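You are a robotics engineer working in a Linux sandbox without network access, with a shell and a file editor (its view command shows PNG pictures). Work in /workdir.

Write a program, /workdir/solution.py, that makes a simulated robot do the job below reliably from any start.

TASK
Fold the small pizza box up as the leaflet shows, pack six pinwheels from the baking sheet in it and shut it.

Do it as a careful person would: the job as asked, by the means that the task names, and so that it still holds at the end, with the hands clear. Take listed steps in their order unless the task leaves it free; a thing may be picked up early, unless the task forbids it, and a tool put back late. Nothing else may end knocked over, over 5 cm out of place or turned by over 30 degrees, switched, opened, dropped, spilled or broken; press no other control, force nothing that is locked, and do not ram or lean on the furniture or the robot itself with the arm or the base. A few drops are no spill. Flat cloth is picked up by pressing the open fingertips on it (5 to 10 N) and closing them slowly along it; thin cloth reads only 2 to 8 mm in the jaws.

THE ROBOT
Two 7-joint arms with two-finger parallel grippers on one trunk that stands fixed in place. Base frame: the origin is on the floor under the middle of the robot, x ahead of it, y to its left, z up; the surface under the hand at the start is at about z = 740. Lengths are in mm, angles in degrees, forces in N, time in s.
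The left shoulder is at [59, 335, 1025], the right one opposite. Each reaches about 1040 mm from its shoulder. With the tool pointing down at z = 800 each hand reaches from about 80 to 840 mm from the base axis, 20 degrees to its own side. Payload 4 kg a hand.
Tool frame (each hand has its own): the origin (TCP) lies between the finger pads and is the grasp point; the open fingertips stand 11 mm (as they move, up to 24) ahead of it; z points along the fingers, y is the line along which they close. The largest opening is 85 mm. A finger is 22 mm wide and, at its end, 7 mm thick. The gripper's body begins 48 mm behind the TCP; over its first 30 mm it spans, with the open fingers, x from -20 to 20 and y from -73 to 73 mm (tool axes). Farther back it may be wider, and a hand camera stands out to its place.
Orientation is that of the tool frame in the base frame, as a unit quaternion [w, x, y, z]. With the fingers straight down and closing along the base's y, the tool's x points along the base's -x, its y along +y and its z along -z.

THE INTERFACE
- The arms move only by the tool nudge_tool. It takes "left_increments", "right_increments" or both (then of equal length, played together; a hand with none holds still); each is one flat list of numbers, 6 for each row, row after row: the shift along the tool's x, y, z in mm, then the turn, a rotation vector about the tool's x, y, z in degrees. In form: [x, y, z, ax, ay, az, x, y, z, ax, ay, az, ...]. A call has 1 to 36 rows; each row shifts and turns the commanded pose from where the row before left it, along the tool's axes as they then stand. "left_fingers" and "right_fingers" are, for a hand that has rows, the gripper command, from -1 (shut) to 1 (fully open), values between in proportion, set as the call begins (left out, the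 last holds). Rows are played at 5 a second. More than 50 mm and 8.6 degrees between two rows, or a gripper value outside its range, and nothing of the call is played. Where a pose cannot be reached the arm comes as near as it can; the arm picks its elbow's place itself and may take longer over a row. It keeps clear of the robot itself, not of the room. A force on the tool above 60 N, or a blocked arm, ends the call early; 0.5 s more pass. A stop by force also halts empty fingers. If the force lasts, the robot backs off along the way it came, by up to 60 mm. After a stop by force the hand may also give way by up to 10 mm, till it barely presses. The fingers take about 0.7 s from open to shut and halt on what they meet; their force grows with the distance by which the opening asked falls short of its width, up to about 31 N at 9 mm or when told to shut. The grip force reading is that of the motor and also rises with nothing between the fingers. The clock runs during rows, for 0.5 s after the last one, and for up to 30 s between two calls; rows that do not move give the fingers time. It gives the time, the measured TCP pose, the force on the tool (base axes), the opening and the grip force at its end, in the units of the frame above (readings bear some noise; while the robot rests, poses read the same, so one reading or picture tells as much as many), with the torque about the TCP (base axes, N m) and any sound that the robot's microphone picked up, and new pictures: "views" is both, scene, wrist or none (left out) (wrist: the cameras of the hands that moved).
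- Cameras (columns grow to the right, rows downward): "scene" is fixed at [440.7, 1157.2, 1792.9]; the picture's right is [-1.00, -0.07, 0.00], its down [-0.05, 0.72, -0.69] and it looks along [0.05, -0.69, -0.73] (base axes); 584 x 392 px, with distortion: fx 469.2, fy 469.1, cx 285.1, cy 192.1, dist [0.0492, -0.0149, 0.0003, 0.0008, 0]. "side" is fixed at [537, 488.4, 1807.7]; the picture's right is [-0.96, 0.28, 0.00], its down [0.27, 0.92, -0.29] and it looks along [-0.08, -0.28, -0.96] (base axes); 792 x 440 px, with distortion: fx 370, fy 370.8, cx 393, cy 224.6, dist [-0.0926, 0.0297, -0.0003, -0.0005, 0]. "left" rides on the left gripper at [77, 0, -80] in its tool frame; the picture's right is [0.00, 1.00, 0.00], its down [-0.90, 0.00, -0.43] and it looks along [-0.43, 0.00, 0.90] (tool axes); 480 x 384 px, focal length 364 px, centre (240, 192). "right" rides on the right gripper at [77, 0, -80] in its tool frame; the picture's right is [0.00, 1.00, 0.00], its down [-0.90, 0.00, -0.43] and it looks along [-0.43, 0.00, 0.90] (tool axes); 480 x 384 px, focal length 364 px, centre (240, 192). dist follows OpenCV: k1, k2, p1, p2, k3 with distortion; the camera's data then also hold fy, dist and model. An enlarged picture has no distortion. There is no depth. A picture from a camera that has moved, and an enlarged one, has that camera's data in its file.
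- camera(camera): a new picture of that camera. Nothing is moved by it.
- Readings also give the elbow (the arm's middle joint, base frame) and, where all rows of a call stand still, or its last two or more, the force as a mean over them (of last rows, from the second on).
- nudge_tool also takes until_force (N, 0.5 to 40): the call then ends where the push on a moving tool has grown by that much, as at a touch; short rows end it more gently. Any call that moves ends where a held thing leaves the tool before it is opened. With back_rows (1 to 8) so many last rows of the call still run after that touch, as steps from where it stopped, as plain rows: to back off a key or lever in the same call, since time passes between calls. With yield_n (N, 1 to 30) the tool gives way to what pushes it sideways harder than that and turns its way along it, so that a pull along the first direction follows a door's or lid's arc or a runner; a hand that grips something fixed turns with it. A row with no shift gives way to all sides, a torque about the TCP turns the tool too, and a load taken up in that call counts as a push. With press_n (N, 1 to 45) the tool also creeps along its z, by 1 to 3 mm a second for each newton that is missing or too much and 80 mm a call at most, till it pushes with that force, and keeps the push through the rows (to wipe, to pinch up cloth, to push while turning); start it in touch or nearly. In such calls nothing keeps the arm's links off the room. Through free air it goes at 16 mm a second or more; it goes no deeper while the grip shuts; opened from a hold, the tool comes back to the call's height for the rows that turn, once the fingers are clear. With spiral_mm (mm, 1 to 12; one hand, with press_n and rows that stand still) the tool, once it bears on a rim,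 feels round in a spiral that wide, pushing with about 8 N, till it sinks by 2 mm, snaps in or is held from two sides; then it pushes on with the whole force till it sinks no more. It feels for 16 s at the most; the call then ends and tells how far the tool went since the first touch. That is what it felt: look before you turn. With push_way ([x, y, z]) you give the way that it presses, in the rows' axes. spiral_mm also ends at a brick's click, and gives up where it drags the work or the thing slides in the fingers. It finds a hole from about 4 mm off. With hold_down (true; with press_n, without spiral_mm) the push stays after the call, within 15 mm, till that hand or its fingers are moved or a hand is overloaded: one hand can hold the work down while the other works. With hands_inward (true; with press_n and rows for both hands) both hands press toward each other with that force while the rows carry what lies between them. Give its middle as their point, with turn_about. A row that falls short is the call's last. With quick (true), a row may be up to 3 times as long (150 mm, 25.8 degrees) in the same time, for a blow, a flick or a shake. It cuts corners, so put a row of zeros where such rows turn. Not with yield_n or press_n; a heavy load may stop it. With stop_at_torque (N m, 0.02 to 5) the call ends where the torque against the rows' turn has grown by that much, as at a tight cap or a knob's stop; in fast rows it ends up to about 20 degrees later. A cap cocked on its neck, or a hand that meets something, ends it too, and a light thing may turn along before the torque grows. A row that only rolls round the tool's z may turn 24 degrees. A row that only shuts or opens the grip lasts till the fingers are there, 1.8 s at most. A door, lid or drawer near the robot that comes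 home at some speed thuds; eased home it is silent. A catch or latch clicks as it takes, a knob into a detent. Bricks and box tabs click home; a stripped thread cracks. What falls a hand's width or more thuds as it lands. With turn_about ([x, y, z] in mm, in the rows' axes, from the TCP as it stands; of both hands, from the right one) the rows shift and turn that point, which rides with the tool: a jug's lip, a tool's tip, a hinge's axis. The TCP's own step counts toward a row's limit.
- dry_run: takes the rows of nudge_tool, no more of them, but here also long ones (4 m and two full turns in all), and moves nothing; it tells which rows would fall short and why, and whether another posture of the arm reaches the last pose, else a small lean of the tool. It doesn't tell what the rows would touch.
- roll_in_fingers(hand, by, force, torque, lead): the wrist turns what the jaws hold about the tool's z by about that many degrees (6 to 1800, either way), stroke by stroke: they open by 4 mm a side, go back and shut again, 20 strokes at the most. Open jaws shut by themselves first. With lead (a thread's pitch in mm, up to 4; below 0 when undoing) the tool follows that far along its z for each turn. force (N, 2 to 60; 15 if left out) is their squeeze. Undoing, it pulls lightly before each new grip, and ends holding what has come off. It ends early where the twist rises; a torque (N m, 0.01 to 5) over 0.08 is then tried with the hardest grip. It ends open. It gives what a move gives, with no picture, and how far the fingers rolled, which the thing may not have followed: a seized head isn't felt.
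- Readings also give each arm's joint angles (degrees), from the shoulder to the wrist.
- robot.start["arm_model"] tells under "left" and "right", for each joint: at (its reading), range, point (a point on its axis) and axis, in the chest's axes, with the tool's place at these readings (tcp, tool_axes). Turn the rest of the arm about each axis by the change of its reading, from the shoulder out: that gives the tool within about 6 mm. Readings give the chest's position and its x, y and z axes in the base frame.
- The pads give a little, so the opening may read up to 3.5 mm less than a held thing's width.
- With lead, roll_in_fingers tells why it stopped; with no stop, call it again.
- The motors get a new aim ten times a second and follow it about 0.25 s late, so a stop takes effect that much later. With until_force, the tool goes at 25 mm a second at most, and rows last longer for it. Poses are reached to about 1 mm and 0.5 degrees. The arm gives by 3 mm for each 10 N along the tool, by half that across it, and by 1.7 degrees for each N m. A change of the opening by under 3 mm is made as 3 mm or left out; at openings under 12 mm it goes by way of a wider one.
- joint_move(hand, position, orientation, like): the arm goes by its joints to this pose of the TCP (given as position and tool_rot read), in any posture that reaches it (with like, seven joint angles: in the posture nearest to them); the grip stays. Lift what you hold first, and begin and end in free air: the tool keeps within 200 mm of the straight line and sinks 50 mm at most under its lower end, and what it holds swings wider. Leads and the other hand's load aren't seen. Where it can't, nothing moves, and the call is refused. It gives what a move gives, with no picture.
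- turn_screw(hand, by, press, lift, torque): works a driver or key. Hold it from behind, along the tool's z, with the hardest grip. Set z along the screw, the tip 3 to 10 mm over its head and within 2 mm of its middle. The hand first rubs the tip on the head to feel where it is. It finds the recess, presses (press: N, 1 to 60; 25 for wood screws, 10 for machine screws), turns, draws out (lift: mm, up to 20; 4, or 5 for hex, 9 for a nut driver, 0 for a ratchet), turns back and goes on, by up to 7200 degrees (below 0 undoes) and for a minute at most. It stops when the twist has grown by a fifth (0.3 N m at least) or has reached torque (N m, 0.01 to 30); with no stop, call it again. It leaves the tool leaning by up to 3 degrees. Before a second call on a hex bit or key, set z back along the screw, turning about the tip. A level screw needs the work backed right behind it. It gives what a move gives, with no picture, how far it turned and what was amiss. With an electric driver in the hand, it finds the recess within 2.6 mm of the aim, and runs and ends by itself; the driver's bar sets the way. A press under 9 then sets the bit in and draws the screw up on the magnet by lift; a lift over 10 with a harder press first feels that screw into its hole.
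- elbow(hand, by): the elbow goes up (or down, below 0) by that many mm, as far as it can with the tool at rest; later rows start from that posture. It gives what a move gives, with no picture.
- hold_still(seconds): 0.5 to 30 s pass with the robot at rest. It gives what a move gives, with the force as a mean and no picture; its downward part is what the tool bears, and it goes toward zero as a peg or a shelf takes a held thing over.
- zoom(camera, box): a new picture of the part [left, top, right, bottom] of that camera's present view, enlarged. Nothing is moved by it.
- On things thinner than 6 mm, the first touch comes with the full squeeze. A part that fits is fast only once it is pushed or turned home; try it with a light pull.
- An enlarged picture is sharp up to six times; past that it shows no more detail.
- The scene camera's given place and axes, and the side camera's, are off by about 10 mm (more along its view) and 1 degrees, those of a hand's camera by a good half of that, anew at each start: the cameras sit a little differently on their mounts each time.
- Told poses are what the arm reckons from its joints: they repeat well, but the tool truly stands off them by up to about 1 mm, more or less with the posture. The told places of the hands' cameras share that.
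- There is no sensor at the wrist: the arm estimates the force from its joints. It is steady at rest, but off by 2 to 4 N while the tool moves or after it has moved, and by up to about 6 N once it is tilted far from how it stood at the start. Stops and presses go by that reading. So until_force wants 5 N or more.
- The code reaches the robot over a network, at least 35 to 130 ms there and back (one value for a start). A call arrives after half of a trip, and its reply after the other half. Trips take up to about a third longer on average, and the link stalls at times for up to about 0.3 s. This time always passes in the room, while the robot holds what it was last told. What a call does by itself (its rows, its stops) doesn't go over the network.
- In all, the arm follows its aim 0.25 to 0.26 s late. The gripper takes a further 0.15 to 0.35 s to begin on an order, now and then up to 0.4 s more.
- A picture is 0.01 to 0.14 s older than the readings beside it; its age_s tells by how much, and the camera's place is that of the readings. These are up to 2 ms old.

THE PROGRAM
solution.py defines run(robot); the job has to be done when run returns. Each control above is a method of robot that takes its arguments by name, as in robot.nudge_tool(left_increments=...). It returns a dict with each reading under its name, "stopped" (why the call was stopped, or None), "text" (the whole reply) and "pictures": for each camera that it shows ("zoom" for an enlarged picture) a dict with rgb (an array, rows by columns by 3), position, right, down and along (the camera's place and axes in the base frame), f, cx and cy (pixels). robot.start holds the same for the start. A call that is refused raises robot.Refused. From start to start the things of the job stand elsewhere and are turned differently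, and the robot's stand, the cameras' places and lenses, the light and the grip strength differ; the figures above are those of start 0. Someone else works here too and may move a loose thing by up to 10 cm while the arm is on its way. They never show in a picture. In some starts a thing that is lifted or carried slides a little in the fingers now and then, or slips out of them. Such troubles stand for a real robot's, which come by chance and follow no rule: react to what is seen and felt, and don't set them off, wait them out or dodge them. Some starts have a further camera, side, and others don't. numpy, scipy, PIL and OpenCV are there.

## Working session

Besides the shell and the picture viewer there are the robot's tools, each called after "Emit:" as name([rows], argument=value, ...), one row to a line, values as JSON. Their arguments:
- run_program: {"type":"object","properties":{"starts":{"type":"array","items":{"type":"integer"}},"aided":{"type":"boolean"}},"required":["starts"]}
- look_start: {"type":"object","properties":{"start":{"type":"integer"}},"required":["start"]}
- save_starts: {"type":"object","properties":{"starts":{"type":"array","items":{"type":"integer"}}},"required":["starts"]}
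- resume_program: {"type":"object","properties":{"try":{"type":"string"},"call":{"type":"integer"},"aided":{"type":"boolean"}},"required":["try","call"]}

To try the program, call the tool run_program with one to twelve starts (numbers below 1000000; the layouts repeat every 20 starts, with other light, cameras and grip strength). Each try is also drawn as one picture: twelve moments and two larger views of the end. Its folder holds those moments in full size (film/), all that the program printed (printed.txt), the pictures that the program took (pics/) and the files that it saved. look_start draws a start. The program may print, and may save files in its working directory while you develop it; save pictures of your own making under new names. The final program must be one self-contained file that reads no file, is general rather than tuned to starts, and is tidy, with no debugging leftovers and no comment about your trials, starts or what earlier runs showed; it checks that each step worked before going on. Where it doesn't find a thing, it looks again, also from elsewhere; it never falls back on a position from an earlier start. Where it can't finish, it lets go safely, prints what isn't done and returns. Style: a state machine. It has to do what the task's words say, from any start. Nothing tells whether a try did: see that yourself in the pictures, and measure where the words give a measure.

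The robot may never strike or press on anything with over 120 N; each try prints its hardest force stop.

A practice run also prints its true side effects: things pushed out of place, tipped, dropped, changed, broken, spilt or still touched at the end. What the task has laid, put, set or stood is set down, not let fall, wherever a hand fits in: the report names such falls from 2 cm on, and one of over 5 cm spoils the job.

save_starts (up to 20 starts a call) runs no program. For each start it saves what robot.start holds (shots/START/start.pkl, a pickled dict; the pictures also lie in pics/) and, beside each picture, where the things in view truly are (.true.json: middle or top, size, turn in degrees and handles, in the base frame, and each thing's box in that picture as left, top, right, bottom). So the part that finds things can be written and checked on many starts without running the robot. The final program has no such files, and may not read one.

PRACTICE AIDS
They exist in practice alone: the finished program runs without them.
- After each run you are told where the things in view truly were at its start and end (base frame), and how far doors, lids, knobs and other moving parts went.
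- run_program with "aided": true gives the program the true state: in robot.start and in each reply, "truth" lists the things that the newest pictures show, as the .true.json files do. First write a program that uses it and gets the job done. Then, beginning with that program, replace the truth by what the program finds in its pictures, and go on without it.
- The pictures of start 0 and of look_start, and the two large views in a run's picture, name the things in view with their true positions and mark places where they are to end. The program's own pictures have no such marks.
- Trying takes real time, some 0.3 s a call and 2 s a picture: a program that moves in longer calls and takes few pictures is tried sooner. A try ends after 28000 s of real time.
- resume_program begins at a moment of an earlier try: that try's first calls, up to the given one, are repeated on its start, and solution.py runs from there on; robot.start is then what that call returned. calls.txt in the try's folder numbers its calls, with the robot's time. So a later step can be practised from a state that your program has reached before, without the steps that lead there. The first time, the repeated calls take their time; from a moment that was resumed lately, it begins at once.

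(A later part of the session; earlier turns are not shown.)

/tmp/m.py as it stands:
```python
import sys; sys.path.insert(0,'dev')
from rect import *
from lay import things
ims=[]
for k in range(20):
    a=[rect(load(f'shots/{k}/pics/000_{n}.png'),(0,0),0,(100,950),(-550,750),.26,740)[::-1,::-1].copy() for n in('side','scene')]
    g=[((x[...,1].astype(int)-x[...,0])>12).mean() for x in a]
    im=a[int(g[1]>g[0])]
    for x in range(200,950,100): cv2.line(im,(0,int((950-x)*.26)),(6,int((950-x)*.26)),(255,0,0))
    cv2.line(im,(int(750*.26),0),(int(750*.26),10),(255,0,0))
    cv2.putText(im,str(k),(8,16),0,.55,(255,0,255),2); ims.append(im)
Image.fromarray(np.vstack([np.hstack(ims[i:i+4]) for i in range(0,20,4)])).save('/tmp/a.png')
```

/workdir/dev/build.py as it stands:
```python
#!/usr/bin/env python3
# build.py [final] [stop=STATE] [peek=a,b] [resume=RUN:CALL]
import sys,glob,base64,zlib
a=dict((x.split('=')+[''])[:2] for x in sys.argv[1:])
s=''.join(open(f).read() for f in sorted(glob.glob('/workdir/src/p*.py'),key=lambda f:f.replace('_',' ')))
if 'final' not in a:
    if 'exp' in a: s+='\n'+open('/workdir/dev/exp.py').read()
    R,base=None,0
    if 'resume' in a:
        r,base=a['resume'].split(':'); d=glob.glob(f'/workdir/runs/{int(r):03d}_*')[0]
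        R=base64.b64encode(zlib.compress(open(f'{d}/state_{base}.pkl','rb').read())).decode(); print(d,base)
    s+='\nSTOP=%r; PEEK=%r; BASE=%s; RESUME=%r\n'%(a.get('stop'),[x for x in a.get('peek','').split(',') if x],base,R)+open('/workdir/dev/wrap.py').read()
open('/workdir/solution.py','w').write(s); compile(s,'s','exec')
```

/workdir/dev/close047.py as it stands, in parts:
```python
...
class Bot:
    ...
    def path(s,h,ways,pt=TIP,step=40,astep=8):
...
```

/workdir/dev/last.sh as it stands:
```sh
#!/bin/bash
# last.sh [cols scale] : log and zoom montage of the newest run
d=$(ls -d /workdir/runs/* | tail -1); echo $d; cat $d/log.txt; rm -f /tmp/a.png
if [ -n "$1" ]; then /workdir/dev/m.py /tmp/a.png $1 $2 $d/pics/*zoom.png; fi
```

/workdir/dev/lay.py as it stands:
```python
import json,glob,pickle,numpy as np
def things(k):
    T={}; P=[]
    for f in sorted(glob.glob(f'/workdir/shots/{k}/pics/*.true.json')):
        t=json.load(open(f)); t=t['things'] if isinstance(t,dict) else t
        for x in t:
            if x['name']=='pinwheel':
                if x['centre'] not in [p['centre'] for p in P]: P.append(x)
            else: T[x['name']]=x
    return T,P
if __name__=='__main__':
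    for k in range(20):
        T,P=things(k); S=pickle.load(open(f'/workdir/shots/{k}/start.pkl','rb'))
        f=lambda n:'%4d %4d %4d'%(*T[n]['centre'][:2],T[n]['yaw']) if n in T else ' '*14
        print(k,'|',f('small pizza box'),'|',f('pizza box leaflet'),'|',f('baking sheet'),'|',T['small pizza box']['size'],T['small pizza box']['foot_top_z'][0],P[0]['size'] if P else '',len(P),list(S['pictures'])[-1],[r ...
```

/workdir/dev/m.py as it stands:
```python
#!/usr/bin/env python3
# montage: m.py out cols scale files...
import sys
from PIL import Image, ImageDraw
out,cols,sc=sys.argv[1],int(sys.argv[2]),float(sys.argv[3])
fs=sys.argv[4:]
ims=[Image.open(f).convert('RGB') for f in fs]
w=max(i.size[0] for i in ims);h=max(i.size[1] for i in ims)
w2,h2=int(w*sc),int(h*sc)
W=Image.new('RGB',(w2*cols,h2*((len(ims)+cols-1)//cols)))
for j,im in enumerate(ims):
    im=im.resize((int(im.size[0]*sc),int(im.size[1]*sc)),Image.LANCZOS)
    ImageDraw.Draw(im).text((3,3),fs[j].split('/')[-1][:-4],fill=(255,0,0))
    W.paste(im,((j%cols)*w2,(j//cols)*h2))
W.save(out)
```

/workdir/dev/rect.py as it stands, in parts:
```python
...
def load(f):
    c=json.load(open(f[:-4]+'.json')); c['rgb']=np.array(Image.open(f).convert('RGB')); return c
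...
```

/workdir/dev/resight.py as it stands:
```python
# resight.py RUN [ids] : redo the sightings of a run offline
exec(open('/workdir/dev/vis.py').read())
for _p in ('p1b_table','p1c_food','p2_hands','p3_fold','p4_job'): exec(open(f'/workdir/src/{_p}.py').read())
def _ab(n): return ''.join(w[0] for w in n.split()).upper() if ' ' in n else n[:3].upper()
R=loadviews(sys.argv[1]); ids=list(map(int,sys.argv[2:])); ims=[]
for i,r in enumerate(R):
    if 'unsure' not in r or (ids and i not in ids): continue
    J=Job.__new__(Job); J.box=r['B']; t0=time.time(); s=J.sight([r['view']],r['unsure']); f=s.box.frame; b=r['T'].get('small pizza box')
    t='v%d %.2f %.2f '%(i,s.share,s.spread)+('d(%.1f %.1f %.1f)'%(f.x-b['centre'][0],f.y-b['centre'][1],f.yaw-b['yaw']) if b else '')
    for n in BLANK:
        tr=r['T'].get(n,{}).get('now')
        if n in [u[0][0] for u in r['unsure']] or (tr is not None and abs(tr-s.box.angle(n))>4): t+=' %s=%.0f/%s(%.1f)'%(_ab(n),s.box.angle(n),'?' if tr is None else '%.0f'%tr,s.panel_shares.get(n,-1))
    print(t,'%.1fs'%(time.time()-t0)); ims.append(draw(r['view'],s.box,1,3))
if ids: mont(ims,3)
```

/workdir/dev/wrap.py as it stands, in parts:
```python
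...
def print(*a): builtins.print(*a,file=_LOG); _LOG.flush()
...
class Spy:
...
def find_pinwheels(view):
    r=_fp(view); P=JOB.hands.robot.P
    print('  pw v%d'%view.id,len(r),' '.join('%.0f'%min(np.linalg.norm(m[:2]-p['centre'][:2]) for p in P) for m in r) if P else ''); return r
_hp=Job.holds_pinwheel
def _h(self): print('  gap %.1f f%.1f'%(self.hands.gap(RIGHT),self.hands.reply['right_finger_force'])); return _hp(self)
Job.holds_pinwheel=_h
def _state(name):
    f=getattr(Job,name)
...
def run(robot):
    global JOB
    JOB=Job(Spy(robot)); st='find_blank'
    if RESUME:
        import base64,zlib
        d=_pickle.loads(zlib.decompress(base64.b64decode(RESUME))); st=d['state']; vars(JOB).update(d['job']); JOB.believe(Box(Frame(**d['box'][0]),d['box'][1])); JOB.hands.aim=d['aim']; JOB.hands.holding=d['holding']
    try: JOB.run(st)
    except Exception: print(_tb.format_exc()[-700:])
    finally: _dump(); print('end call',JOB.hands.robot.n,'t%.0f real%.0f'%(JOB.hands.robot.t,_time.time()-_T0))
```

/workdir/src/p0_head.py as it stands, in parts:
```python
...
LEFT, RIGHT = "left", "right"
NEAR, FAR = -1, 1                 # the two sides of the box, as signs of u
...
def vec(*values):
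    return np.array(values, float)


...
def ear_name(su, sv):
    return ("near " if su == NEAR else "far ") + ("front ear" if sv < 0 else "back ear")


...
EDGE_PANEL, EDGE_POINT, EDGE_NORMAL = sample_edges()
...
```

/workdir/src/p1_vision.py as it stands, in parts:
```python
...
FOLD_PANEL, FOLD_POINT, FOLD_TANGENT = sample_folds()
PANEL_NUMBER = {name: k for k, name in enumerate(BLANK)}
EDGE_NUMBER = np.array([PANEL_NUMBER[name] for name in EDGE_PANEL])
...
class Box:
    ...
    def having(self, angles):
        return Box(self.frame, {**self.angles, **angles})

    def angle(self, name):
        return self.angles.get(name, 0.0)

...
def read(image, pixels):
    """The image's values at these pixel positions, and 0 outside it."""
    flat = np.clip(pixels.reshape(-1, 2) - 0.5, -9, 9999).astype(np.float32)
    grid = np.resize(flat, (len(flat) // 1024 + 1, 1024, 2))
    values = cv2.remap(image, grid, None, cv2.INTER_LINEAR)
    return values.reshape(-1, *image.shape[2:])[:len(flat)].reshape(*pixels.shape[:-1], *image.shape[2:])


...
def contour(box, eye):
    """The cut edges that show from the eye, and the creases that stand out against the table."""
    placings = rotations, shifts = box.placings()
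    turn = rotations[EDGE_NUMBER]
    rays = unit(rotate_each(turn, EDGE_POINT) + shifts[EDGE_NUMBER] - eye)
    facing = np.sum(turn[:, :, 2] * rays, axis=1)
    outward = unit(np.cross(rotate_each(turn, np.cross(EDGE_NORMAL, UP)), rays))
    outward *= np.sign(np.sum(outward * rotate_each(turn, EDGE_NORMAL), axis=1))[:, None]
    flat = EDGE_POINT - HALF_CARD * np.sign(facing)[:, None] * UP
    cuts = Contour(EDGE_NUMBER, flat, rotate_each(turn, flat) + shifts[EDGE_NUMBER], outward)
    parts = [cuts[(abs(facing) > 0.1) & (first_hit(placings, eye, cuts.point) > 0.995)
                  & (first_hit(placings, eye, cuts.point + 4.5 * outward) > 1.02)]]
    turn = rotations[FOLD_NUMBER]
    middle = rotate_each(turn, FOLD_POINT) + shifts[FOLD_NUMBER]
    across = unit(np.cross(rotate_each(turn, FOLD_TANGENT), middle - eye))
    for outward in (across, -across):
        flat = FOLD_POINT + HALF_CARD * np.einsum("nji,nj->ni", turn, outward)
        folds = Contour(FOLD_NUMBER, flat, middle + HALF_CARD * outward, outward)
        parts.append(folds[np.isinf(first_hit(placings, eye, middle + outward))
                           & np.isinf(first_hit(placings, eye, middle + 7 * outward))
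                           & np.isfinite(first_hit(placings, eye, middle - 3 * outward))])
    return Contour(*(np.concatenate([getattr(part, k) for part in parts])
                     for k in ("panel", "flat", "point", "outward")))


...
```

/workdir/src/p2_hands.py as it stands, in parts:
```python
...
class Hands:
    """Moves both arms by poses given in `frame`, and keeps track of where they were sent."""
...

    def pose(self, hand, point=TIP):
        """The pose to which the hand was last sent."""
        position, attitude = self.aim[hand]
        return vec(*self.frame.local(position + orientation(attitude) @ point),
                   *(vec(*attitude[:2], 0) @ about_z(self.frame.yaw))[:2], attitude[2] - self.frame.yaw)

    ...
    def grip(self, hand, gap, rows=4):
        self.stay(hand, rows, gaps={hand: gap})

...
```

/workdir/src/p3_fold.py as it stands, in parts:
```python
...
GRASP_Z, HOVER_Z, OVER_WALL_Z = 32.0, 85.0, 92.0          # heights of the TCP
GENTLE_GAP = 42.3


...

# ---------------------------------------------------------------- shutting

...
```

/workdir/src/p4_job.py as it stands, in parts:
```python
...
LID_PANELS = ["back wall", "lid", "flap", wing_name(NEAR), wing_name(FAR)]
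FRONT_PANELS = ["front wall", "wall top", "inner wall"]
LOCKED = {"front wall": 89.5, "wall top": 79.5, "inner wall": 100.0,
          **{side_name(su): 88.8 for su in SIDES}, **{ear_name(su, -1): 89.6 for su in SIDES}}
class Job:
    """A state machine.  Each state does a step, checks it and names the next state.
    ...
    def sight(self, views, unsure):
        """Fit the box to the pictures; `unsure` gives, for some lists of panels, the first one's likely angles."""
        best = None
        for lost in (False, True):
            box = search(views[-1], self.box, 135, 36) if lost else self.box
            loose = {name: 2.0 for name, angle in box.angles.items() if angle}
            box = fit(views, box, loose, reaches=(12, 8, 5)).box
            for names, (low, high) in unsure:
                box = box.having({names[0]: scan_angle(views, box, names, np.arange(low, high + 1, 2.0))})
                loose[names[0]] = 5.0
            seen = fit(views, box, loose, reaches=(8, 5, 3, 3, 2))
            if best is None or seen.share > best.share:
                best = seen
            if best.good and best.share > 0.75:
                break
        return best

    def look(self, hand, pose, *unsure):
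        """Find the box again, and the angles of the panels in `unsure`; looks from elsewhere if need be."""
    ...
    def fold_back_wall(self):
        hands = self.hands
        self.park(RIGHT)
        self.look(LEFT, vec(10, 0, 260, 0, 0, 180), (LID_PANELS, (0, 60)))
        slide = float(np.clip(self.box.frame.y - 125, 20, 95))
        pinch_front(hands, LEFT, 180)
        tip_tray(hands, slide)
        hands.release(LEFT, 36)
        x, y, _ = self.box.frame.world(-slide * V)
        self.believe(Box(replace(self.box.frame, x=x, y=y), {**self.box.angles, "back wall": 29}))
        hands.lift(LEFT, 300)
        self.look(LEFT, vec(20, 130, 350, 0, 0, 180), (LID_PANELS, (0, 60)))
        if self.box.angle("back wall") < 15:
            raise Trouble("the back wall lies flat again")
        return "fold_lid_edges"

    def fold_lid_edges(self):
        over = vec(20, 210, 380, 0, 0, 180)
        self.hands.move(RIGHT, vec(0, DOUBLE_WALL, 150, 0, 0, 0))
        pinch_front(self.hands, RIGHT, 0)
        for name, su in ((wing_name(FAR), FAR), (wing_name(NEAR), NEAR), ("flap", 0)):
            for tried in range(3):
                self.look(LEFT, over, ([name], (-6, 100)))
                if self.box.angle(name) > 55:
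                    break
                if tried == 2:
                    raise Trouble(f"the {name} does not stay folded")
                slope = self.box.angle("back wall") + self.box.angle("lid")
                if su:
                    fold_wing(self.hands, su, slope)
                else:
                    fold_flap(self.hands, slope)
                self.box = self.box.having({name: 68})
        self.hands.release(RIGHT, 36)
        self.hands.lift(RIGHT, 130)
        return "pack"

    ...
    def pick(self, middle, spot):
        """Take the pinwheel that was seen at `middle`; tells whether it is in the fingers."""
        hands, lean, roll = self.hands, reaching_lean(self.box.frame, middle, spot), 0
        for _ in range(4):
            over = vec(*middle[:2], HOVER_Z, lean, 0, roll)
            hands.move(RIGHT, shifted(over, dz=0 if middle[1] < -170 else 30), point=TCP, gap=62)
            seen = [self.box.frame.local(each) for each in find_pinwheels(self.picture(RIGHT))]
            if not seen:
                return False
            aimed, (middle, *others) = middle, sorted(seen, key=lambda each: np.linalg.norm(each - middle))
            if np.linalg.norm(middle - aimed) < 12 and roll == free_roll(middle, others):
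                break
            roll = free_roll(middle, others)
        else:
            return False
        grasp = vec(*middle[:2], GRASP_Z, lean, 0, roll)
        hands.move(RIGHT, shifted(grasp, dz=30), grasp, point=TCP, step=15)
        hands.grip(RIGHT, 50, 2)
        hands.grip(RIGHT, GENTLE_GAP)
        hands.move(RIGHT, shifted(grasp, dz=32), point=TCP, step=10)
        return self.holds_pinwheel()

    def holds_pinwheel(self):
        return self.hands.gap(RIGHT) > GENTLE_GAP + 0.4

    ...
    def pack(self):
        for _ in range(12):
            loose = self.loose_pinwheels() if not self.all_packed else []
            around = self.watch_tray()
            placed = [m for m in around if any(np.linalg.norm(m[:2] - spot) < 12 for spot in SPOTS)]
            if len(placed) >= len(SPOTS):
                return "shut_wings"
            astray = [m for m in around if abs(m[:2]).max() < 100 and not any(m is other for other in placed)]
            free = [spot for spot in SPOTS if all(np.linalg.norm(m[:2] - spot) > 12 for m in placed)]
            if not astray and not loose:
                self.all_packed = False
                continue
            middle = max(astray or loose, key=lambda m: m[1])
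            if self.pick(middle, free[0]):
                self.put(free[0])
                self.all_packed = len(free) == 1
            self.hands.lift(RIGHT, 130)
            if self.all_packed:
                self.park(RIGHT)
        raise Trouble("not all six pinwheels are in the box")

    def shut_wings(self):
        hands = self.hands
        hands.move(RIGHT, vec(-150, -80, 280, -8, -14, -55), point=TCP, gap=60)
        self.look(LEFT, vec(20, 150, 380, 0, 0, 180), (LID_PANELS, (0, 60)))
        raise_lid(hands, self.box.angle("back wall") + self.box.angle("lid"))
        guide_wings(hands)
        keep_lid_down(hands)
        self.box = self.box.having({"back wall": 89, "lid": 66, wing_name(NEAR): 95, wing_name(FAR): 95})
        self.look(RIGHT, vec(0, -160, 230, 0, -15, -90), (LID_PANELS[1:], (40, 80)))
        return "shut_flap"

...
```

```bash
cd /workdir; dev/last.sh
```

```text
/workdir/runs/051_start7
== find_blank call 0 t0 real0
 cal left [-1.28  1.04  7.62 -0.46  0.26  0.2  -0.09] 454.0 177.1 -0.3 d(1 1 -0)
== place_blank call 16 t22 real21
 v5 c19 l 1.00 0.34 454.1 176.8 -0.4 d(1 1 -0)
 v6 c28 l 1.00 0.34 441.0 190.2 -0.5 d(1 0 -0)
== calibrate_right call 28 t39 real41
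 cal right [ 2.17  3.24 -6.89  0.4  -0.05  0.35 -0.11] 440.2 189.8 -0.4 d(0 -0 -0)
== fold_sides call 38 t53 real52
 v10 c46 l 0.99 0.43 442.7 192.3 -0.5 d(1 0 0) FS=-1/0
 v11 c58 l 0.99 0.41 442.4 193.8 -0.2 d(1 1 -0) FS=11/13
 v12 c68 l 0.99 0.46 442.8 194.9 -0.2 d(1 1 -0) FS=84/83
 v13 c78 r 0.95 0.58 441.3 191.7 -0.1 d(0 1 -0) NS=0/0
 v14 c90 r 0.95 0.53 446.7 191.8 0.2 d(-0 1 0) NS=8/10
 v15 c100 r 0.92 0.56 447.3 191.5 0.1 d(0 0 0) NS=85/85
== fold_front_ears call 100 t195 real274
 v16 c103 r 0.91 0.61 447.6 191.4 0.0 d(1 0 0) NFE=-6/?
 v17 c115 r 0.92 0.55 447.4 191.6 0.0 d(0 1 0) NFE=81/79
 v18 c118 r 0.92 0.55 447.3 191.6 0.0 d(0 1 0) FFE=-0/-1
 v19 c130 r 0.90 0.56 447.1 191.5 0.1 d(0 1 0) FFE=81/80
== fold_front_wall call 130 t258 real375
 v20 c133 r 0.94 0.64 446.3 191.7 0.0 d(-1 1 0) FW=1/0 WT=-0/?
 v21 c145 r 0.95 0.64 446.3 192.5 -0.0 d(-1 0 -0) FW=2/-0 WT=4/?
 v22 c157 r 0.94 0.71 445.9 193.0 -0.1 d(-1 1 -0) FW=4/-0 WT=13/?
 v23 c167 r 0.93 0.73 446.3 193.0 -0.0 d(-1 1 -0) FW=3/1 WT=55/?
 v24 c179 r 0.93 0.71 446.6 193.4 -0.0 d(-0 0 -0) FW=19/17 WT=56/?
  stop 187 stopped in row 3 (right hand): the held thing left the tool; the commanded pose is now the measured one
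  stop 191 stopped in row 3 (right hand): the held thing left the tool; the commanded pose is now the measured one
  heard 201 click, click
 v25 c207 r 1.00 0.92 447.3 193.3 -0.1 d(-1 0 -0)
== fold_back_ears call 207 t413 real622
 v26 c212 l 0.87 0.55 445.5 193.4 -0.4 d(1 1 -0)
 v27 c218 l 0.82 0.54 445.1 191.8 -0.2 d(1 1 -0) NFE=82/90 FFE=81/90 FBE=-1/?
 v28 c227 l 0.82 0.44 445.1 192.4 -0.1 d(1 1 -0) NFE=78/90 FFE=78/90 FBE=86/87
 v29 c230 l 0.82 0.43 445.0 192.4 -0.1 d(1 1 -0) NFE=76/90 NBE=-7/? FFE=77/90
 v30 c239 l 0.83 0.39 445.1 192.3 -0.1 d(1 1 -0) NFE=75/90 NBE=83/? FFE=77/90
== fold_back_wall call 240 t473 real731
 v31 c245 l 0.80 0.70 445.1 191.9 -0.1 d(1 1 -0) BW=-0/? NFE=78/90 FFE=80/90
 v32 c257 l 0.87 0.45 444.6 126.2 -0.4 d(1 0 -0) BW=29/? NFE=78/90 FFE=81/90
== fold_lid_edges call 257 t515 real786
 v33 c264 l 0.82 0.50 444.9 127.0 -0.3 d(1 1 -0) NFE=78/90 FFE=81/90 FW=73/?
 v34 c267 l 0.80 0.38 445.0 126.9 -0.3 d(1 1 -0) NFE=77/90 FFE=81/90 FW=71/?
 v35 c270 l 0.77 0.30 445.6 126.9 -0.2 d(2 1 -0) NFE=77/90 FFE=81/90 FW=-0/?
  stop 277 stopped in row 12 (left hand): the held thing left the tool; the commanded pose is now the measured one
 v36 c283 l 0.82 0.51 444.6 126.6 -0.4 d(1 1 -0) NFE=77/90 FFE=81/90 FW=65/?
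 v37 c286 l 0.82 0.49 444.8 126.6 -0.4 d(1 1 -0) NFE=77/90 NW=1/? FFE=81/90
  stop 293 stopped in row 1 (left hand): the held thing left the tool; the commanded pose is now the measured one
 v38 c299 l 0.83 0.50 444.9 126.6 -0.4 d(1 1 -0) NFE=77/90 NW=53/? FFE=81/90
 v39 c311 l 0.77 0.50 445.3 126.4 -0.5 d(0 0 0) NFE=77/90 NW=61/? FFE=81/90
 v40 c314 l 0.77 0.51 445.2 126.7 -0.5 d(1 1 0) FLA=-4/? NFE=77/90 FFE=81/90
 v41 c325 l 0.80 0.60 445.1 126.5 -0.4 d(1 1 -0) FLA=65/? NFE=77/90 FFE=81/90
== pack call 327 t678 real1104
  pw v42 5 1 1 1 2 0
 v43 c333 l 0.78 0.55 444.4 127.3 -0.6 d(0 1 -1)
  pw v43 0 
  pw v44 3 1 3 5
  gap 43.3 f2.2
 v45 c344 l 0.73 0.72 444.8 127.2 -0.6 d(1 1 -1) FFE=77/90
  pw v45 0 
  gap 43.3 f2.8
  pw v46 5 1 2 1 1 1
 v47 c354 l 0.78 0.55 444.9 127.4 -0.5 d(1 1 -1)
  pw v47 1 3
  pw v48 2 2 0
  stop 360 stopped in row 4 (right hand): the held thing left the tool; the commanded pose is now the measured one
  gap 42.8 f0.0
 v49 c366 l 0.75 0.65 444.9 127.4 -0.5 d(1 1 -1)
  pw v49 1 3
  gap 42.8 f0.1
  pw v50 5 1 1 1 1 1
 v51 c376 l 0.78 0.54 444.9 127.4 -0.5 d(1 1 -1)
  pw v51 1 3
  pw v52 2 1 2
  gap 42.8 f0.1
 v53 c387 l 0.76 0.62 444.8 127.4 -0.5 d(1 1 -1)
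  pw v53 1 3
  gap 42.8 f0.0
  pw v54 5 1 2 1 1 2
 v55 c397 l 0.77 0.54 444.9 127.5 -0.5 d(1 1 -1)
  pw v55 1 3
  pw v56 2 1 2
  gap 42.8 f0.0
 v57 c408 l 0.75 0.65 444.9 127.3 -0.5 d(1 1 -1)
  pw v57 1 3
  gap 42.8 f0.1
  pw v58 5 1 1 1 1 1
 v59 c418 l 0.78 0.54 444.9 127.5 -0.5 d(1 1 -1)
  pw v59 1 3
  pw v60 2 1 2
  gap 42.8 f0.1
 v61 c429 l 0.75 0.62 444.8 127.4 -0.5 d(1 1 -1)
  pw v61 1 3
  gap 42.8 f0.1
  pw v62 5 1 1 1 1 1
 v63 c439 l 0.78 0.54 445.0 127.5 -0.5 d(1 2 -1)
  pw v63 1 3
  pw v64 2 1 2
  gap 42.8 f0.0
 v65 c450 l 0.77 0.65 445.0 127.4 -0.5 d(1 1 -0)
  pw v65 1 3
  gap 42.8 f0.0
  pw v66 5 1 1 1 1 2
 v67 c460 l 0.78 0.54 444.9 127.5 -0.5 d(1 2 -1)
  pw v67 1 3
  pw v68 2 1 2
  gap 42.8 f0.1
 v69 c471 l 0.74 0.62 444.9 127.4 -0.5 d(1 1 -1)
  pw v69 1 3
  gap 42.8 f0.0
  pw v70 5 2 1 1 1 2
 v71 c481 l 0.78 0.54 445.0 127.5 -0.5 d(1 2 -1)
  pw v71 1 3
  pw v72 2 1 2
  gap 42.8 f0.0
 v73 c492 l 0.75 0.64 445.0 127.5 -0.5 d(1 1 -1)
  pw v73 1 3
  gap 42.8 f0.1
  pw v74 5 1 1 1 1 1
 v75 c502 l 0.78 0.54 445.0 127.5 -0.5 d(1 2 -1)
  pw v75 1 3
  pw v76 2 1 2
  gap 42.8 f0.1
 v77 c513 l 0.75 0.65 444.9 127.4 -0.5 d(1 1 -1)
  pw v77 1 3
  gap 42.8 f0.0
  pw v78 5 1 1 1 1 1
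 v79 c523 l 0.78 0.54 444.8 127.5 -0.5 d(1 1 -1)
  pw v79 1 3
  pw v80 2 1 2
  gap 42.4 f0.0
  pw v81 5 1 1 1 1 1
 v82 c537 l 0.76 0.55 444.9 127.5 -0.5 d(1 2 -1)
  pw v82 1 3
  pw v83 2 1 2
  gap 42.0 f0.2
  pw v84 5 1 1 1 1 2
 v85 c551 l 0.78 0.54 444.9 127.5 -0.5 d(1 2 -1)
  pw v85 1 3
  pw v86 2 2 1
  gap 42.4 f0.1
pack: not all six pinwheels are in the box
== pack call 562 t984 real1375
  pw v87 5 1 0 1 1 1
 v88 c568 l 0.78 0.55 445.0 127.4 -0.5 d(1 1 -1)
  pw v88 1 3
  pw v89 2 1 1
  gap 42.4 f0.0
  pw v90 5 1 1 1 1 1
 v91 c582 l 0.78 0.55 444.7 127.5 -0.5 d(1 2 -1)
  pw v91 1 3
  pw v92 2 2 2
  gap 42.8 f0.0
 v93 c593 l 0.75 0.65 444.5 127.6 -0.6 d(0 2 -1)
  pw v93 1 3
  gap 42.8 f0.0
  pw v94 5 2 1 1 1 1
 v95 c603 l 0.79 0.54 444.7 127.5 -0.6 d(1 2 -1)
  pw v95 1 3
  pw v96 2 2 2
  gap 42.8 f0.1
 v97 c614 l 0.76 0.62 444.4 127.6 -0.6 d(0 2 -1)
  pw v97 1 3
  gap 42.8 f0.0
  pw v98 5 1 1 1 1 1
 v99 c624 l 0.78 0.54 444.7 127.6 -0.5 d(1 2 -1)
  pw v99 1 3
  pw v100 2 2 3
  gap 42.8 f0.1
 v101 c635 l 0.77 0.64 444.5 127.6 -0.6 d(1 2 -1)
  pw v101 1 3
  gap 42.8 f0.0
  pw v102 5 1 1 1 1 1
 v103 c645 l 0.78 0.54 444.7 127.6 -0.5 d(1 2 -1)
  pw v103 1 3
  pw v104 2 2 3
  gap 42.8 f0.0
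 v105 c656 l 0.77 0.65 444.6 127.5 -0.6 d(1 1 -1)
  pw v105 1 3
  gap 42.8 f0.1
  pw v106 5 1 1 1 1 2
 v107 c666 l 0.78 0.54 444.7 127.6 -0.5 d(1 2 -1)
  pw v107 1 3
  pw v108 2 2 2
  gap 42.8 f0.0
 v109 c677 l 0.77 0.62 444.6 127.5 -0.6 d(1 1 -1)
  pw v109 1 3
  gap 42.8 f0.1
  pw v110 5 1 1 1 1 1
 v111 c687 l 0.78 0.54 444.7 127.6 -0.5 d(1 2 -1)
  pw v111 1 3
  pw v112 2 2 3
  gap 42.8 f0.1
 v113 c698 l 0.77 0.62 444.5 127.5 -0.6 d(1 2 -1)
  pw v113 1 3
  gap 42.8 f0.1
  pw v114 5 1 1 1 1 1
 v115 c708 l 0.78 0.54 444.8 127.6 -0.5 d(1 2 -1)
  pw v115 1 3
  pw v116 2 2 3
  gap 42.8 f0.0
 v117 c719 l 0.76 0.65 444.6 127.5 -0.6 d(1 2 -1)
  pw v117 1 3
  gap 42.8 f0.0
  pw v118 5 1 1 1 1 1
 v119 c729 l 0.78 0.54 444.8 127.6 -0.5 d(1 2 -1)
  pw v119 1 3
  pw v120 2 2 3
  gap 42.8 f0.0
 v121 c740 l 0.76 0.62 444.5 127.5 -0.6 d(1 2 -1)
  pw v121 1 3
  gap 42.8 f0.0
  pw v122 5 1 2 1 2 1
 v123 c750 l 0.78 0.55 444.7 127.5 -0.5 d(1 2 -1)
  pw v123 1 3
  pw v124 2 2 3
  gap 42.8 f0.1
 v125 c761 l 0.77 0.65 444.5 127.5 -0.6 d(1 2 -1)
  pw v125 1 3
  gap 42.8 f0.0
  pw v126 5 1 1 1 1 2
 v127 c771 l 0.80 0.54 444.8 127.6 -0.5 d(1 2 -1)
  pw v127 1 3
  pw v128 2 2 3
  gap 42.8 f0.0
 v129 c782 l 0.76 0.62 444.5 127.5 -0.6 d(0 1 -1)
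  pw v129 1 3
  gap 42.8 f0.1
  pw v130 5 1 1 1 1 1
 v131 c792 l 0.79 0.54 444.7 127.5 -0.5 d(1 2 -1)
  pw v131 1 3
  pw v132 2 2 4
  gap 42.4 f0.1
pack: not all six pinwheels are in the box
== pack call 803 t1302 real1624
  pw v133 5 1 1 1 1 1
 v134 c809 l 0.78 0.55 445.2 127.8 -0.5 d(1 2 -1)
  pw v134 1 3
  pw v135 2 2 4
  gap 42.4 f0.0
  pw v136 5 1 1 1 1 2
 v137 c823 l 0.78 0.55 445.2 127.8 -0.5 d(1 2 -1)
  pw v137 1 3
  pw v138 2 2 5
  gap 42.4 f0.2
  pw v139 5 0 1 0 1 1
 v140 c837 l 0.78 0.55 445.2 127.8 -0.5 d(1 2 -0)
  pw v140 1 3
  pw v141 2 2 6
  gap 42.0 f0.1
  pw v142 5 1 1 1 1 1
 v143 c851 l 0.78 0.54 445.1 127.9 -0.5 d(1 2 -1)
  pw v143 1 3
  pw v144 1 3
  gap 42.4 f0.0
  pw v145 5 0 1 1 1 2
 v146 c865 l 0.78 0.54 445.1 127.9 -0.5 d(1 2 -0)
  pw v146 1 3
  pw v147 1 3
  gap 42.0 f0.2
  pw v148 5 1 1 1 1 1
 v149 c879 l 0.79 0.54 445.1 127.8 -0.5 d(1 2 -1)
  pw v149 1 3
  pw v150 1 2
  gap 42.4 f0.1
  pw v151 5 1 1 1 1 1
 v152 c893 l 0.79 0.54 445.1 127.8 -0.5 d(1 2 -1)
  pw v152 1 3
  pw v153 1 2
  gap 42.4 f0.1
  pw v154 5 1 2 0 1 1
 v155 c907 l 0.79 0.54 445.1 127.8 -0.5 d(1 2 -1)
  pw v155 1 3
  pw v156 1 2
  gap 42.4 f0.0
  pw v157 5 1 2 0 1 0
 v158 c921 l 0.79 0.54 445.1 127.8 -0.5 d(1 2 -1)
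  pw v158 1 3
  pw v159 1 1
  gap 42.0 f0.1
  pw v160 5 1 2 0 1 1
 v161 c935 l 0.78 0.54 445.0 127.9 -0.5 d(1 2 -1)
  pw v161 1 3
  pw v162 1 2
  gap 42.8 f0.1
 v163 c946 l 0.78 0.62 444.9 127.7 -0.6 d(1 2 -1)
  pw v163 1 3
  gap 42.8 f0.0
  pw v164 5 1 2 1 1 0
 v165 c956 l 0.79 0.54 445.1 127.8 -0.5 d(1 2 -1)
  pw v165 1 3
  pw v166 1 1
  gap 42.4 f0.1
  pw v167 5 1 1 1 0 0
 v168 c970 l 0.78 0.54 445.1 127.8 -0.5 d(1 2 -1)
  pw v168 1 3
  pw v169 1 2
  gap 42.4 f0.2
pack: not all six pinwheels are in the box
== pack call 981 t1504 real1794
  pw v170 5 1 1 0 1 1
 v171 c987 l 0.78 0.54 444.8 127.5 -0.6 d(1 2 -1)
  pw v171 1 3
  pw v172 1 2
  gap 42.4 f0.1
  pw v173 5 2 2 1 1 0
 v174 c1001 l 0.78 0.55 444.7 127.5 -0.6 d(1 2 -1)
  pw v174 1 3
  pw v175 1 2
  gap 42.0 f0.0
  pw v176 5 2 1 1 1 0
 v177 c1015 l 0.78 0.55 444.8 127.6 -0.6 d(1 2 -1)
  pw v177 1 3
  pw v178 1 1
  gap 42.0 f0.2
  pw v179 5 2 1 1 1 1
 v180 c1029 l 0.78 0.55 444.8 127.5 -0.6 d(1 2 -1)
  pw v180 1 3
  pw v181 1 2
  gap 42.4 f0.0
  pw v182 5 1 1 1 0 1
 v183 c1043 l 0.78 0.55 444.7 127.6 -0.6 d(1 2 -1)
  pw v183 1 3
  pw v184 1 2
  gap 42.4 f0.0
  pw v185 5 1 1 1 0 0
 v186 c1057 l 0.78 0.55 444.8 127.6 -0.5 d(1 2 -1)
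  pw v186 1 3
  pw v187 1 1
  gap 42.4 f0.0
  pw v188 5 1 1 1 1 1
 v189 c1071 l 0.79 0.55 444.8 127.5 -0.6 d(1 1 -1)
  pw v189 1 3
  pw v190 1 2
  gap 42.4 f0.0
  pw v191 5 2 2 1 1 1
 v192 c1085 l 0.78 0.54 444.7 127.6 -0.6 d(1 2 -1)
  pw v192 1 3
  pw v193 1 2
  gap 42.0 f0.1
  pw v194 5 2 1 1 1 1
 v195 c1099 l 0.77 0.55 444.8 127.5 -0.6 d(1 2 -1)
  pw v195 1 3
  pw v196 1 2
  gap 42.4 f0.1
  pw v197 5 1 2 1 1 1
 v198 c1113 l 0.78 0.55 444.8 127.6 -0.6 d(1 2 -1)
  pw v198 1 3
  pw v199 1 2
  gap 42.8 f0.0
 v200 c1124 l 0.74 0.66 444.6 127.4 -0.6 d(1 1 -1)
  pw v200 1 3
  gap 42.8 f0.1
  pw v201 5 2 1 1 1 1
 v202 c1134 l 0.78 0.55 444.7 127.5 -0.6 d(1 2 -1)
  pw v202 1 3
  pw v203 1 2
  gap 42.4 f0.1
  pw v204 5 1 1 1 0 1
 v205 c1148 l 0.79 0.55 444.7 127.5 -0.6 d(1 2 -1)
  pw v205 1 3
  pw v206 1 1
  gap 42.4 f0.0
pack: not all six pinwheels are in the box
Not done: pack and the steps after it.
end call 1159 t1709 real1957
```

```bash
cd /workdir; cat > dev/last.sh <<'E'
#!/bin/bash
# last.sh [n runs] [max lines] : log of the newest runs
for d in $(ls -d /workdir/runs/* | tail -${1:-1}); do echo $d; grep -v "held thing left" $d/log.txt | head -${2:-70} | cut -c1-130; [ $(wc -l < $d/log.txt) -gt ${2:-70} ] && tail -2 $d/log.txt; done; true
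E
python3 - <<'E'
import sys; sys.path.insert(0,'dev')
from lay import *
for k in (7,0,1,2,10): print(k,[p['size'] for p in things(k)[1]])
E
python3 - <<'E'
s=open('/workdir/src/p4_job.py').read()
s=s.replace("""            loose = {name: 2.0 for name, angle in box.angles.items() if angle}
""","""            loose = {name: 2.0 for name, angle in box.angles.items() if angle and angle != LOCKED.get(name)}
""")
open('/workdir/src/p4_job.py','w').write(s)
s=open('/workdir/dev/resight.py').read()
s=s.replace("J.box=r['B'];","J.box=r['B'].having(LOCKED) if r['B'].angle('inner wall')>90 else r['B'];")
open('/workdir/dev/resight.py','w').write(s)
E
python3 dev/resight.py 51 25 27 32 33 41 45
```

```text
7 [[45.0, 44.0, 23.0], [45.0, 44.0, 23.0], [45.0, 44.0, 23.0], [45.0, 44.0, 23.0], [45.0, 44.0, 23.0], [45.0, 44.0, 23.0]]
0 [[45.0, 44.0, 23.0], [45.0, 44.0, 23.0], [45.0, 44.0, 23.0], [45.0, 44.0, 23.0], [45.0, 44.0, 23.0], [45.0, 44.0, 23.0]]
1 [[45.0, 44.0, 23.0], [45.0, 44.0, 23.0], [45.0, 44.0, 23.0], [45.0, 44.0, 23.0], [45.0, 44.0, 23.0], [45.0, 44.0, 23.0]]
2 [[45.0, 44.0, 23.0], [45.0, 44.0, 23.0], [45.0, 44.0, 23.0], [45.0, 44.0, 23.0], [45.0, 44.0, 23.0], [45.0, 44.0, 23.0]]
10 [[45.0, 44.0, 23.0], [45.0, 44.0, 23.0], [45.0, 44.0, 23.0], [45.0, 44.0, 23.0], [45.0, 44.0, 23.0], [45.0, 44.0, 23.0]]
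v25 1.00 0.35 d(-0.8 0.6 -0.1) 0.1s
v27 0.82 0.35 d(1.4 1.2 -0.2) FBE=-0/?(1.0) 0.6s
v32 0.80 0.41 d(1.5 0.6 -0.1) BW=28/?(1.0) 0.4s
v33 0.83 0.38 d(2.1 1.0 -0.0) FW=72/?(0.2) 0.6s
v41 0.78 0.51 d(2.2 0.5 -0.1) FLA=65/?(0.9) 0.6s
v45 0.73 0.59 d(1.8 0.7 -0.3) 0.5s
```

View /tmp/a.png

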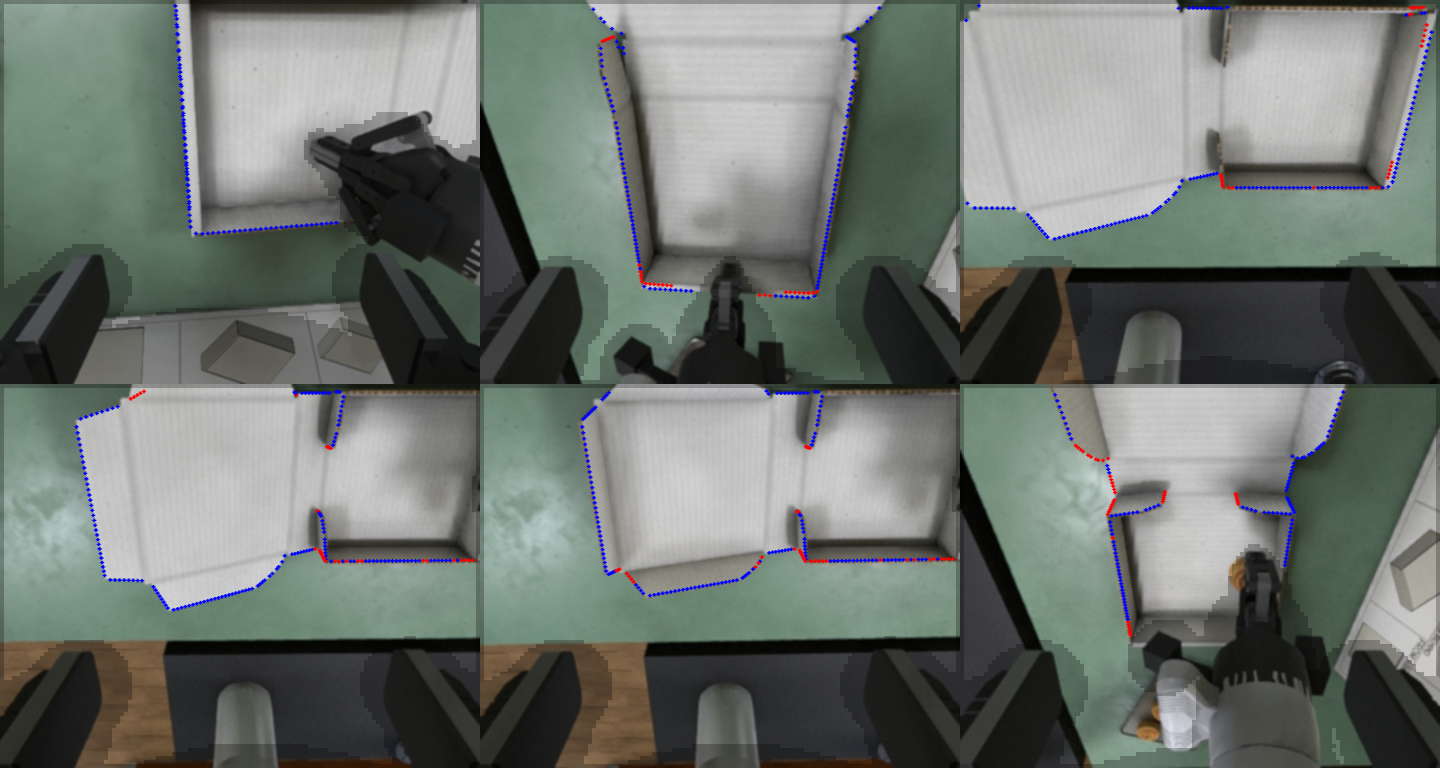

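```bash
cd /workdir; python3 - <<'E'
s=open('src/p1_vision.py').read()
s=s.replace("""    parts = [cuts[(abs(facing) > 0.1) & (first_hit""","""    enclosed = np.isin(EDGE_PANEL, FRONT_EARS) & (box.angle("inner wall") > 90)
    parts = [cuts[~enclosed & (abs(facing) > 0.1) & (first_hit""")
s=s.replace("PANEL_NUMBER = {","FRONT_EARS = [ear_name(su, -1) for su in (NEAR, FAR)]\nPANEL_NUMBER = {")
open('src/p1_vision.py','w').write(s)

s=open('src/p3_fold.py').read()
s=s.replace("GENTLE_GAP = 42.3\n","GENTLE_FORCE = 1.8\n")
s=s.replace('''# ---------------------------------------------------------------- shutting''','''def grip_gently(hands):
    """Close on soft food, a little more each time, till the fingers just bear; gives the gap asked, or None."""
    for gap in np.arange(43.2, 37, -1.0):
        hands.grip(RIGHT, gap + 5, 2)
        hands.grip(RIGHT, gap, 3)
        if hands.squeeze(RIGHT) > GENTLE_FORCE:
            return True
    return False


# ---------------------------------------------------------------- shutting''').replace("; gives the gap asked, or None.","; tells whether they do.")
open('src/p3_fold.py','w').write(s)

s=open('src/p2_hands.py').read()
s=s.replace('''    def pose(self, hand''','''    def squeeze(self, hand):
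        return self.reply[hand + "_finger_force"]

    def pose(self, hand''')
open('src/p2_hands.py','w').write(s)

s=open('src/p4_job.py').read()
s=s.replace("""        hands.grip(RIGHT, 50, 2)
        hands.grip(RIGHT, GENTLE_GAP)
""","""        grip_gently(hands)
""")
s=s.replace("return self.hands.gap(RIGHT) > GENTLE_GAP + 0.4","return self.hands.squeeze(RIGHT) > 0.6")
s=s.replace("""        self.look(LEFT, vec(20, 130, 350, 0, 0, 180), (LID_PANELS, (0, 60)))""","""        self.look(LEFT, OVER_LID, (LID_PANELS, (0, 60)))""")
s=s.replace("""        over = vec(20, 210, 380, 0, 0, 180)
""","")
s=s.replace("self.look(LEFT, over, ([name], (-6, 100)))","self.look(LEFT, OVER_LID, ([name], (-6, 100)))")
s=s.replace("self.look(LEFT, vec(20, 150, 380, 0, 0, 180), (LID_PANELS, (0, 60)))","self.look(LEFT, OVER_LID, (LID_PANELS, (0, 60)))")
s=s.replace("LOCKED = {","OVER_LID = vec(0, 260, 370, 0, -10, 270)\nLOCKED = {")
s=s.replace("for _ in range(12):\n            loose","for _ in range(9):\n            loose")
open('src/p4_job.py','w').write(s)
s=open('dev/wrap.py').read()
s=s.replace("""_hp=Job.holds_pinwheel
def _h(self): print('  gap %.1f f%.1f'%(self.hands.gap(RIGHT),self.hands.reply['right_finger_force'])); return _hp(self)
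Job.holds_pinwheel=_h
""","""_sq=Hands.squeeze
def _h(self,hand): builtins.print('[%.1f %.1f]'%(self.gap(hand),_sq(self,hand)),end='',file=_LOG); return _sq(self,hand)
Hands.squeeze=_h
""")
s=s.replace("print('  pw v%d'%view.id,len(r),' '.join('%.0f'%min(np.linalg.norm(m[:2]-p['centre'][:2]) for p in P) for m in r) if P else ''); return r","builtins.print(' pw%d/%.0f'%(len(r),max([0]+[min(np.linalg.norm(m[:2]-p['centre'][:2]) for p in P) for m in r]) if P else -1),end='',file=_LOG); return r")
s=s.replace("    JOB=Job(Spy(robot)); st=","    Job.TRIES=TRIES or Job.TRIES\n    JOB=Job(Spy(robot)); st=")
open('dev/wrap.py','w').write(s)
s=open('dev/build.py').read()
s=s.replace("s+='\\nSTOP=%r;","s+='\\nTRIES=%s'%a.get('tries',0)+'\\nSTOP=%r;")
open('dev/build.py','w').write(s)
E
cat dev/build.py | tail -3; python3 - <<'E'
import pickle,sys
exec(open('/workdir/src/p0_head.py').read()); exec(open('/workdir/src/p4_job.py').read().split('class Job')[0])
f='/workdir/runs/051_start7/state_327.pkl'; d=pickle.load(open(f,'rb')); d['box'][1].update(LOCKED); pickle.dump(d,open(f,'wb'))
E
dev/build.py resume=51:327 tries=1 peek=shut_wings,shut_flap
```

```text
        R=base64.b64encode(zlib.compress(open(f'{d}/state_{base}.pkl','rb').read())).decode(); print(d,base)
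    s+='\nTRIES=%s'%a.get('tries',0)+'\nSTOP=%r; PEEK=%r; BASE=%s; RESUME=%r\n'%(a.get('stop'),[x for x in a.get('peek','').split(',') if x],base,R)+open('/workdir/dev/wrap.py').read()
open('/workdir/solution.py','w').write(s); compile(s,'s','exec')
/workdir/runs/051_start7 327
```

Emit:
resume_program(try="runs/051_start7", call=327, aided=true)

```text
start 7: the program ran to its end; ended at 814 s after 98 calls; force stops 0; side effects: pinwheel was let fall 4 cm into its place; picture: runs/052_start7/film.png
truly, at the start (base frame, mm): small pizza box middle [453.0, 176.0, 741.0], turned 0.0 degrees; pinwheel middle [374.0, -187.0, 755.0], turned 144.0 degrees; small pizza box inside top [453.0, 178.0, 743.0], turned 0.0 degrees; pinwheel middle [408.0, -294.0, 755.0], turned 133.0 degrees; pinwheel middle [480.0, -151.0, 755.0], turned -162.0 degrees; pinwheel middle [444.0, -222.0, 755.0], turned -23.0 degrees; pinwheel middle [338.0, -259.0, 755.0], turned -109.0 degrees; pinwheel middle [410.0, -116.0, 755.0], turned -106.0 degrees; small pizza box right front ear middle [574.0, 48.0, 741.0], turned to -0.0 degrees (shut 90.0, open 0.0); small pizza box right side middle [575.0, 176.0, 741.0], turned to 0.0 degrees (shut 90.0, open 0.0); small pizza box front wall middle [453.0, 50.0, 741.0], turned to -0.0 degrees (shut 90.0, open 0.0); small pizza box wall top middle [452.0, 22.0, 741.0], turned to -0.0 degrees (shut 90.0, open 0.0); small pizza box inner wall middle [452.0, -5.0, 741.0], turned to 0.0 degrees (shut 90.0, open 0.0); pizza box leaflet middle [775.0, 113.0, 873.0], turned -94.0 degrees; baking sheet middle [409.0, -205.0, 744.0], turned 153.0 degrees; box of yellow cornmeal middle [835.0, -330.0, 825.0], turned -100.0 degrees
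truly, at the end (base frame, mm): small pizza box middle [444.0, 126.0, 741.0], turned 0.0 degrees; pinwheel middle [499.0, 164.0, 754.0], turned -105.0 degrees; small pizza box inside top [444.0, 128.0, 743.0], turned 0.0 degrees; pinwheel middle [449.0, 102.0, 754.0], turned 148.0 degrees; pinwheel middle [444.0, 166.0, 754.0], turned 144.0 degrees; pinwheel middle [445.0, 166.0, 777.0], turned -26.0 degrees; pinwheel middle [338.0, -259.0, 755.0], turned -109.0 degrees; pinwheel middle [408.0, -294.0, 755.0], turned 133.0 degrees; small pizza box lid flap middle [447.0, 457.0, 844.0], turned to 65.6 degrees (shut 90.0, open 0.0); small pizza box lid middle [446.0, 364.0, 792.0], turned to -1.6 degrees (shut 90.0, open 0.0); small pizza box right lid wing middle [546.0, 361.0, 810.0], turned to 65.4 degrees (shut 90.0, open 0.0); small pizza box left lid wing middle [345.0, 363.0, 809.0], turned to 60.6 degrees (shut 90.0, open 0.0); baking sheet middle [409.0, -205.0, 744.0], turned 153.0 degrees; small pizza box left back ear middle [376.0, 228.0, 767.0], turned to 83.4 degrees (shut 90.0, open 0.0); small pizza box right back ear middle [515.0, 226.0, 767.0], turned to 85.9 degrees (shut 90.0, open 0.0); small pizza box back wall middle [445.0, 251.0, 750.0], turned to 21.3 degrees (shut 90.0, open 0.0)
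truly, parts that move: small pizza box right front ear turns from 90 (shut) to 0 (open) degrees: -0 at the start, -11.9 to 136.2 on the way, 89.6 at the end; small pizza box right side turns from 90 (shut) to 0 (open) degrees: 0 at the start, 0 to 140.2 on the way, 88.9 at the end; small pizza box front wall turns from 90 (shut) to 0 (open) degrees: -0 at the start, -0.1 to 93.9 on the way, 89.5 at the end; small pizza box wall top turns from 90 (shut) to 0 (open) degrees: -0 at the start, -0 to 100.3 on the way, 80.7 at the end; small pizza box inner wall turns from 90 (shut) to 0 (open) degrees: 0 at the start, -0.2 to 110.9 on the way, 98.3 at the end; small pizza box right back ear turns from 90 (shut) to 0 (open) degrees: 0 at the start, -11.9 to 148.1 on the way, 85.9 at the end; small pizza box left front ear turns from 90 (shut) to 0 (open) degrees: -0 at the start, -19.1 to 135.8 on the way, 89.6 at the end; small pizza box back wall turns from 90 (shut) to 0 (open) degrees: -0 at the start, -0 to 86.5 on the way, 21.3 at the end
```

```bash
cd /workdir; dev/last.sh
```

```text
/workdir/runs/052_start7
== pack call 327 t0 real820
 pw5/1 v1 c333 l 0.80 0.40 445.5 127.0 -0.5 d(2 1 -0)
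[44.1 0.1][41.6 0.7][41.2 2.4][41.2 2.1] v3 c351 l 0.73 0.59 445.9 127.0 -0.2 d(2 1 -0)
 pw0/0[41.2 2.0] pw5/1 v5 c361 l 0.80 0.39 445.4 127.5 -0.5 d(1 2 -0)
 v7 c375 l 0.74 0.50 445.3 127.5 -0.5 d(1 2 -0)
 pw1/3[42.0 0.0] pw4/1 v9 c382 l 0.78 0.39 445.2 127.6 -0.5 d(1 2 -0)
 pw1/3 pw2/2[44.1 2.0][44.1 2.4] v11 c393 l 0.77 0.50 445.3 127.5 -0.5 d(1 2 -0)
 pw1/3[44.1 1.5] pw3/1 v13 c403 l 0.78 0.40 445.2 127.6 -0.5 d(1 2 -1)
 pw1/3 pw2/1[44.1 1.2][42.8 5.3][42.8 5.0] v15 c416 l 0.76 0.49 445.1 127.6 -0.5 d(1 2 -1)
pack: the right hand did not get where it was sent
Not done: pack and the steps after it.
end call 425 t814 real932
```

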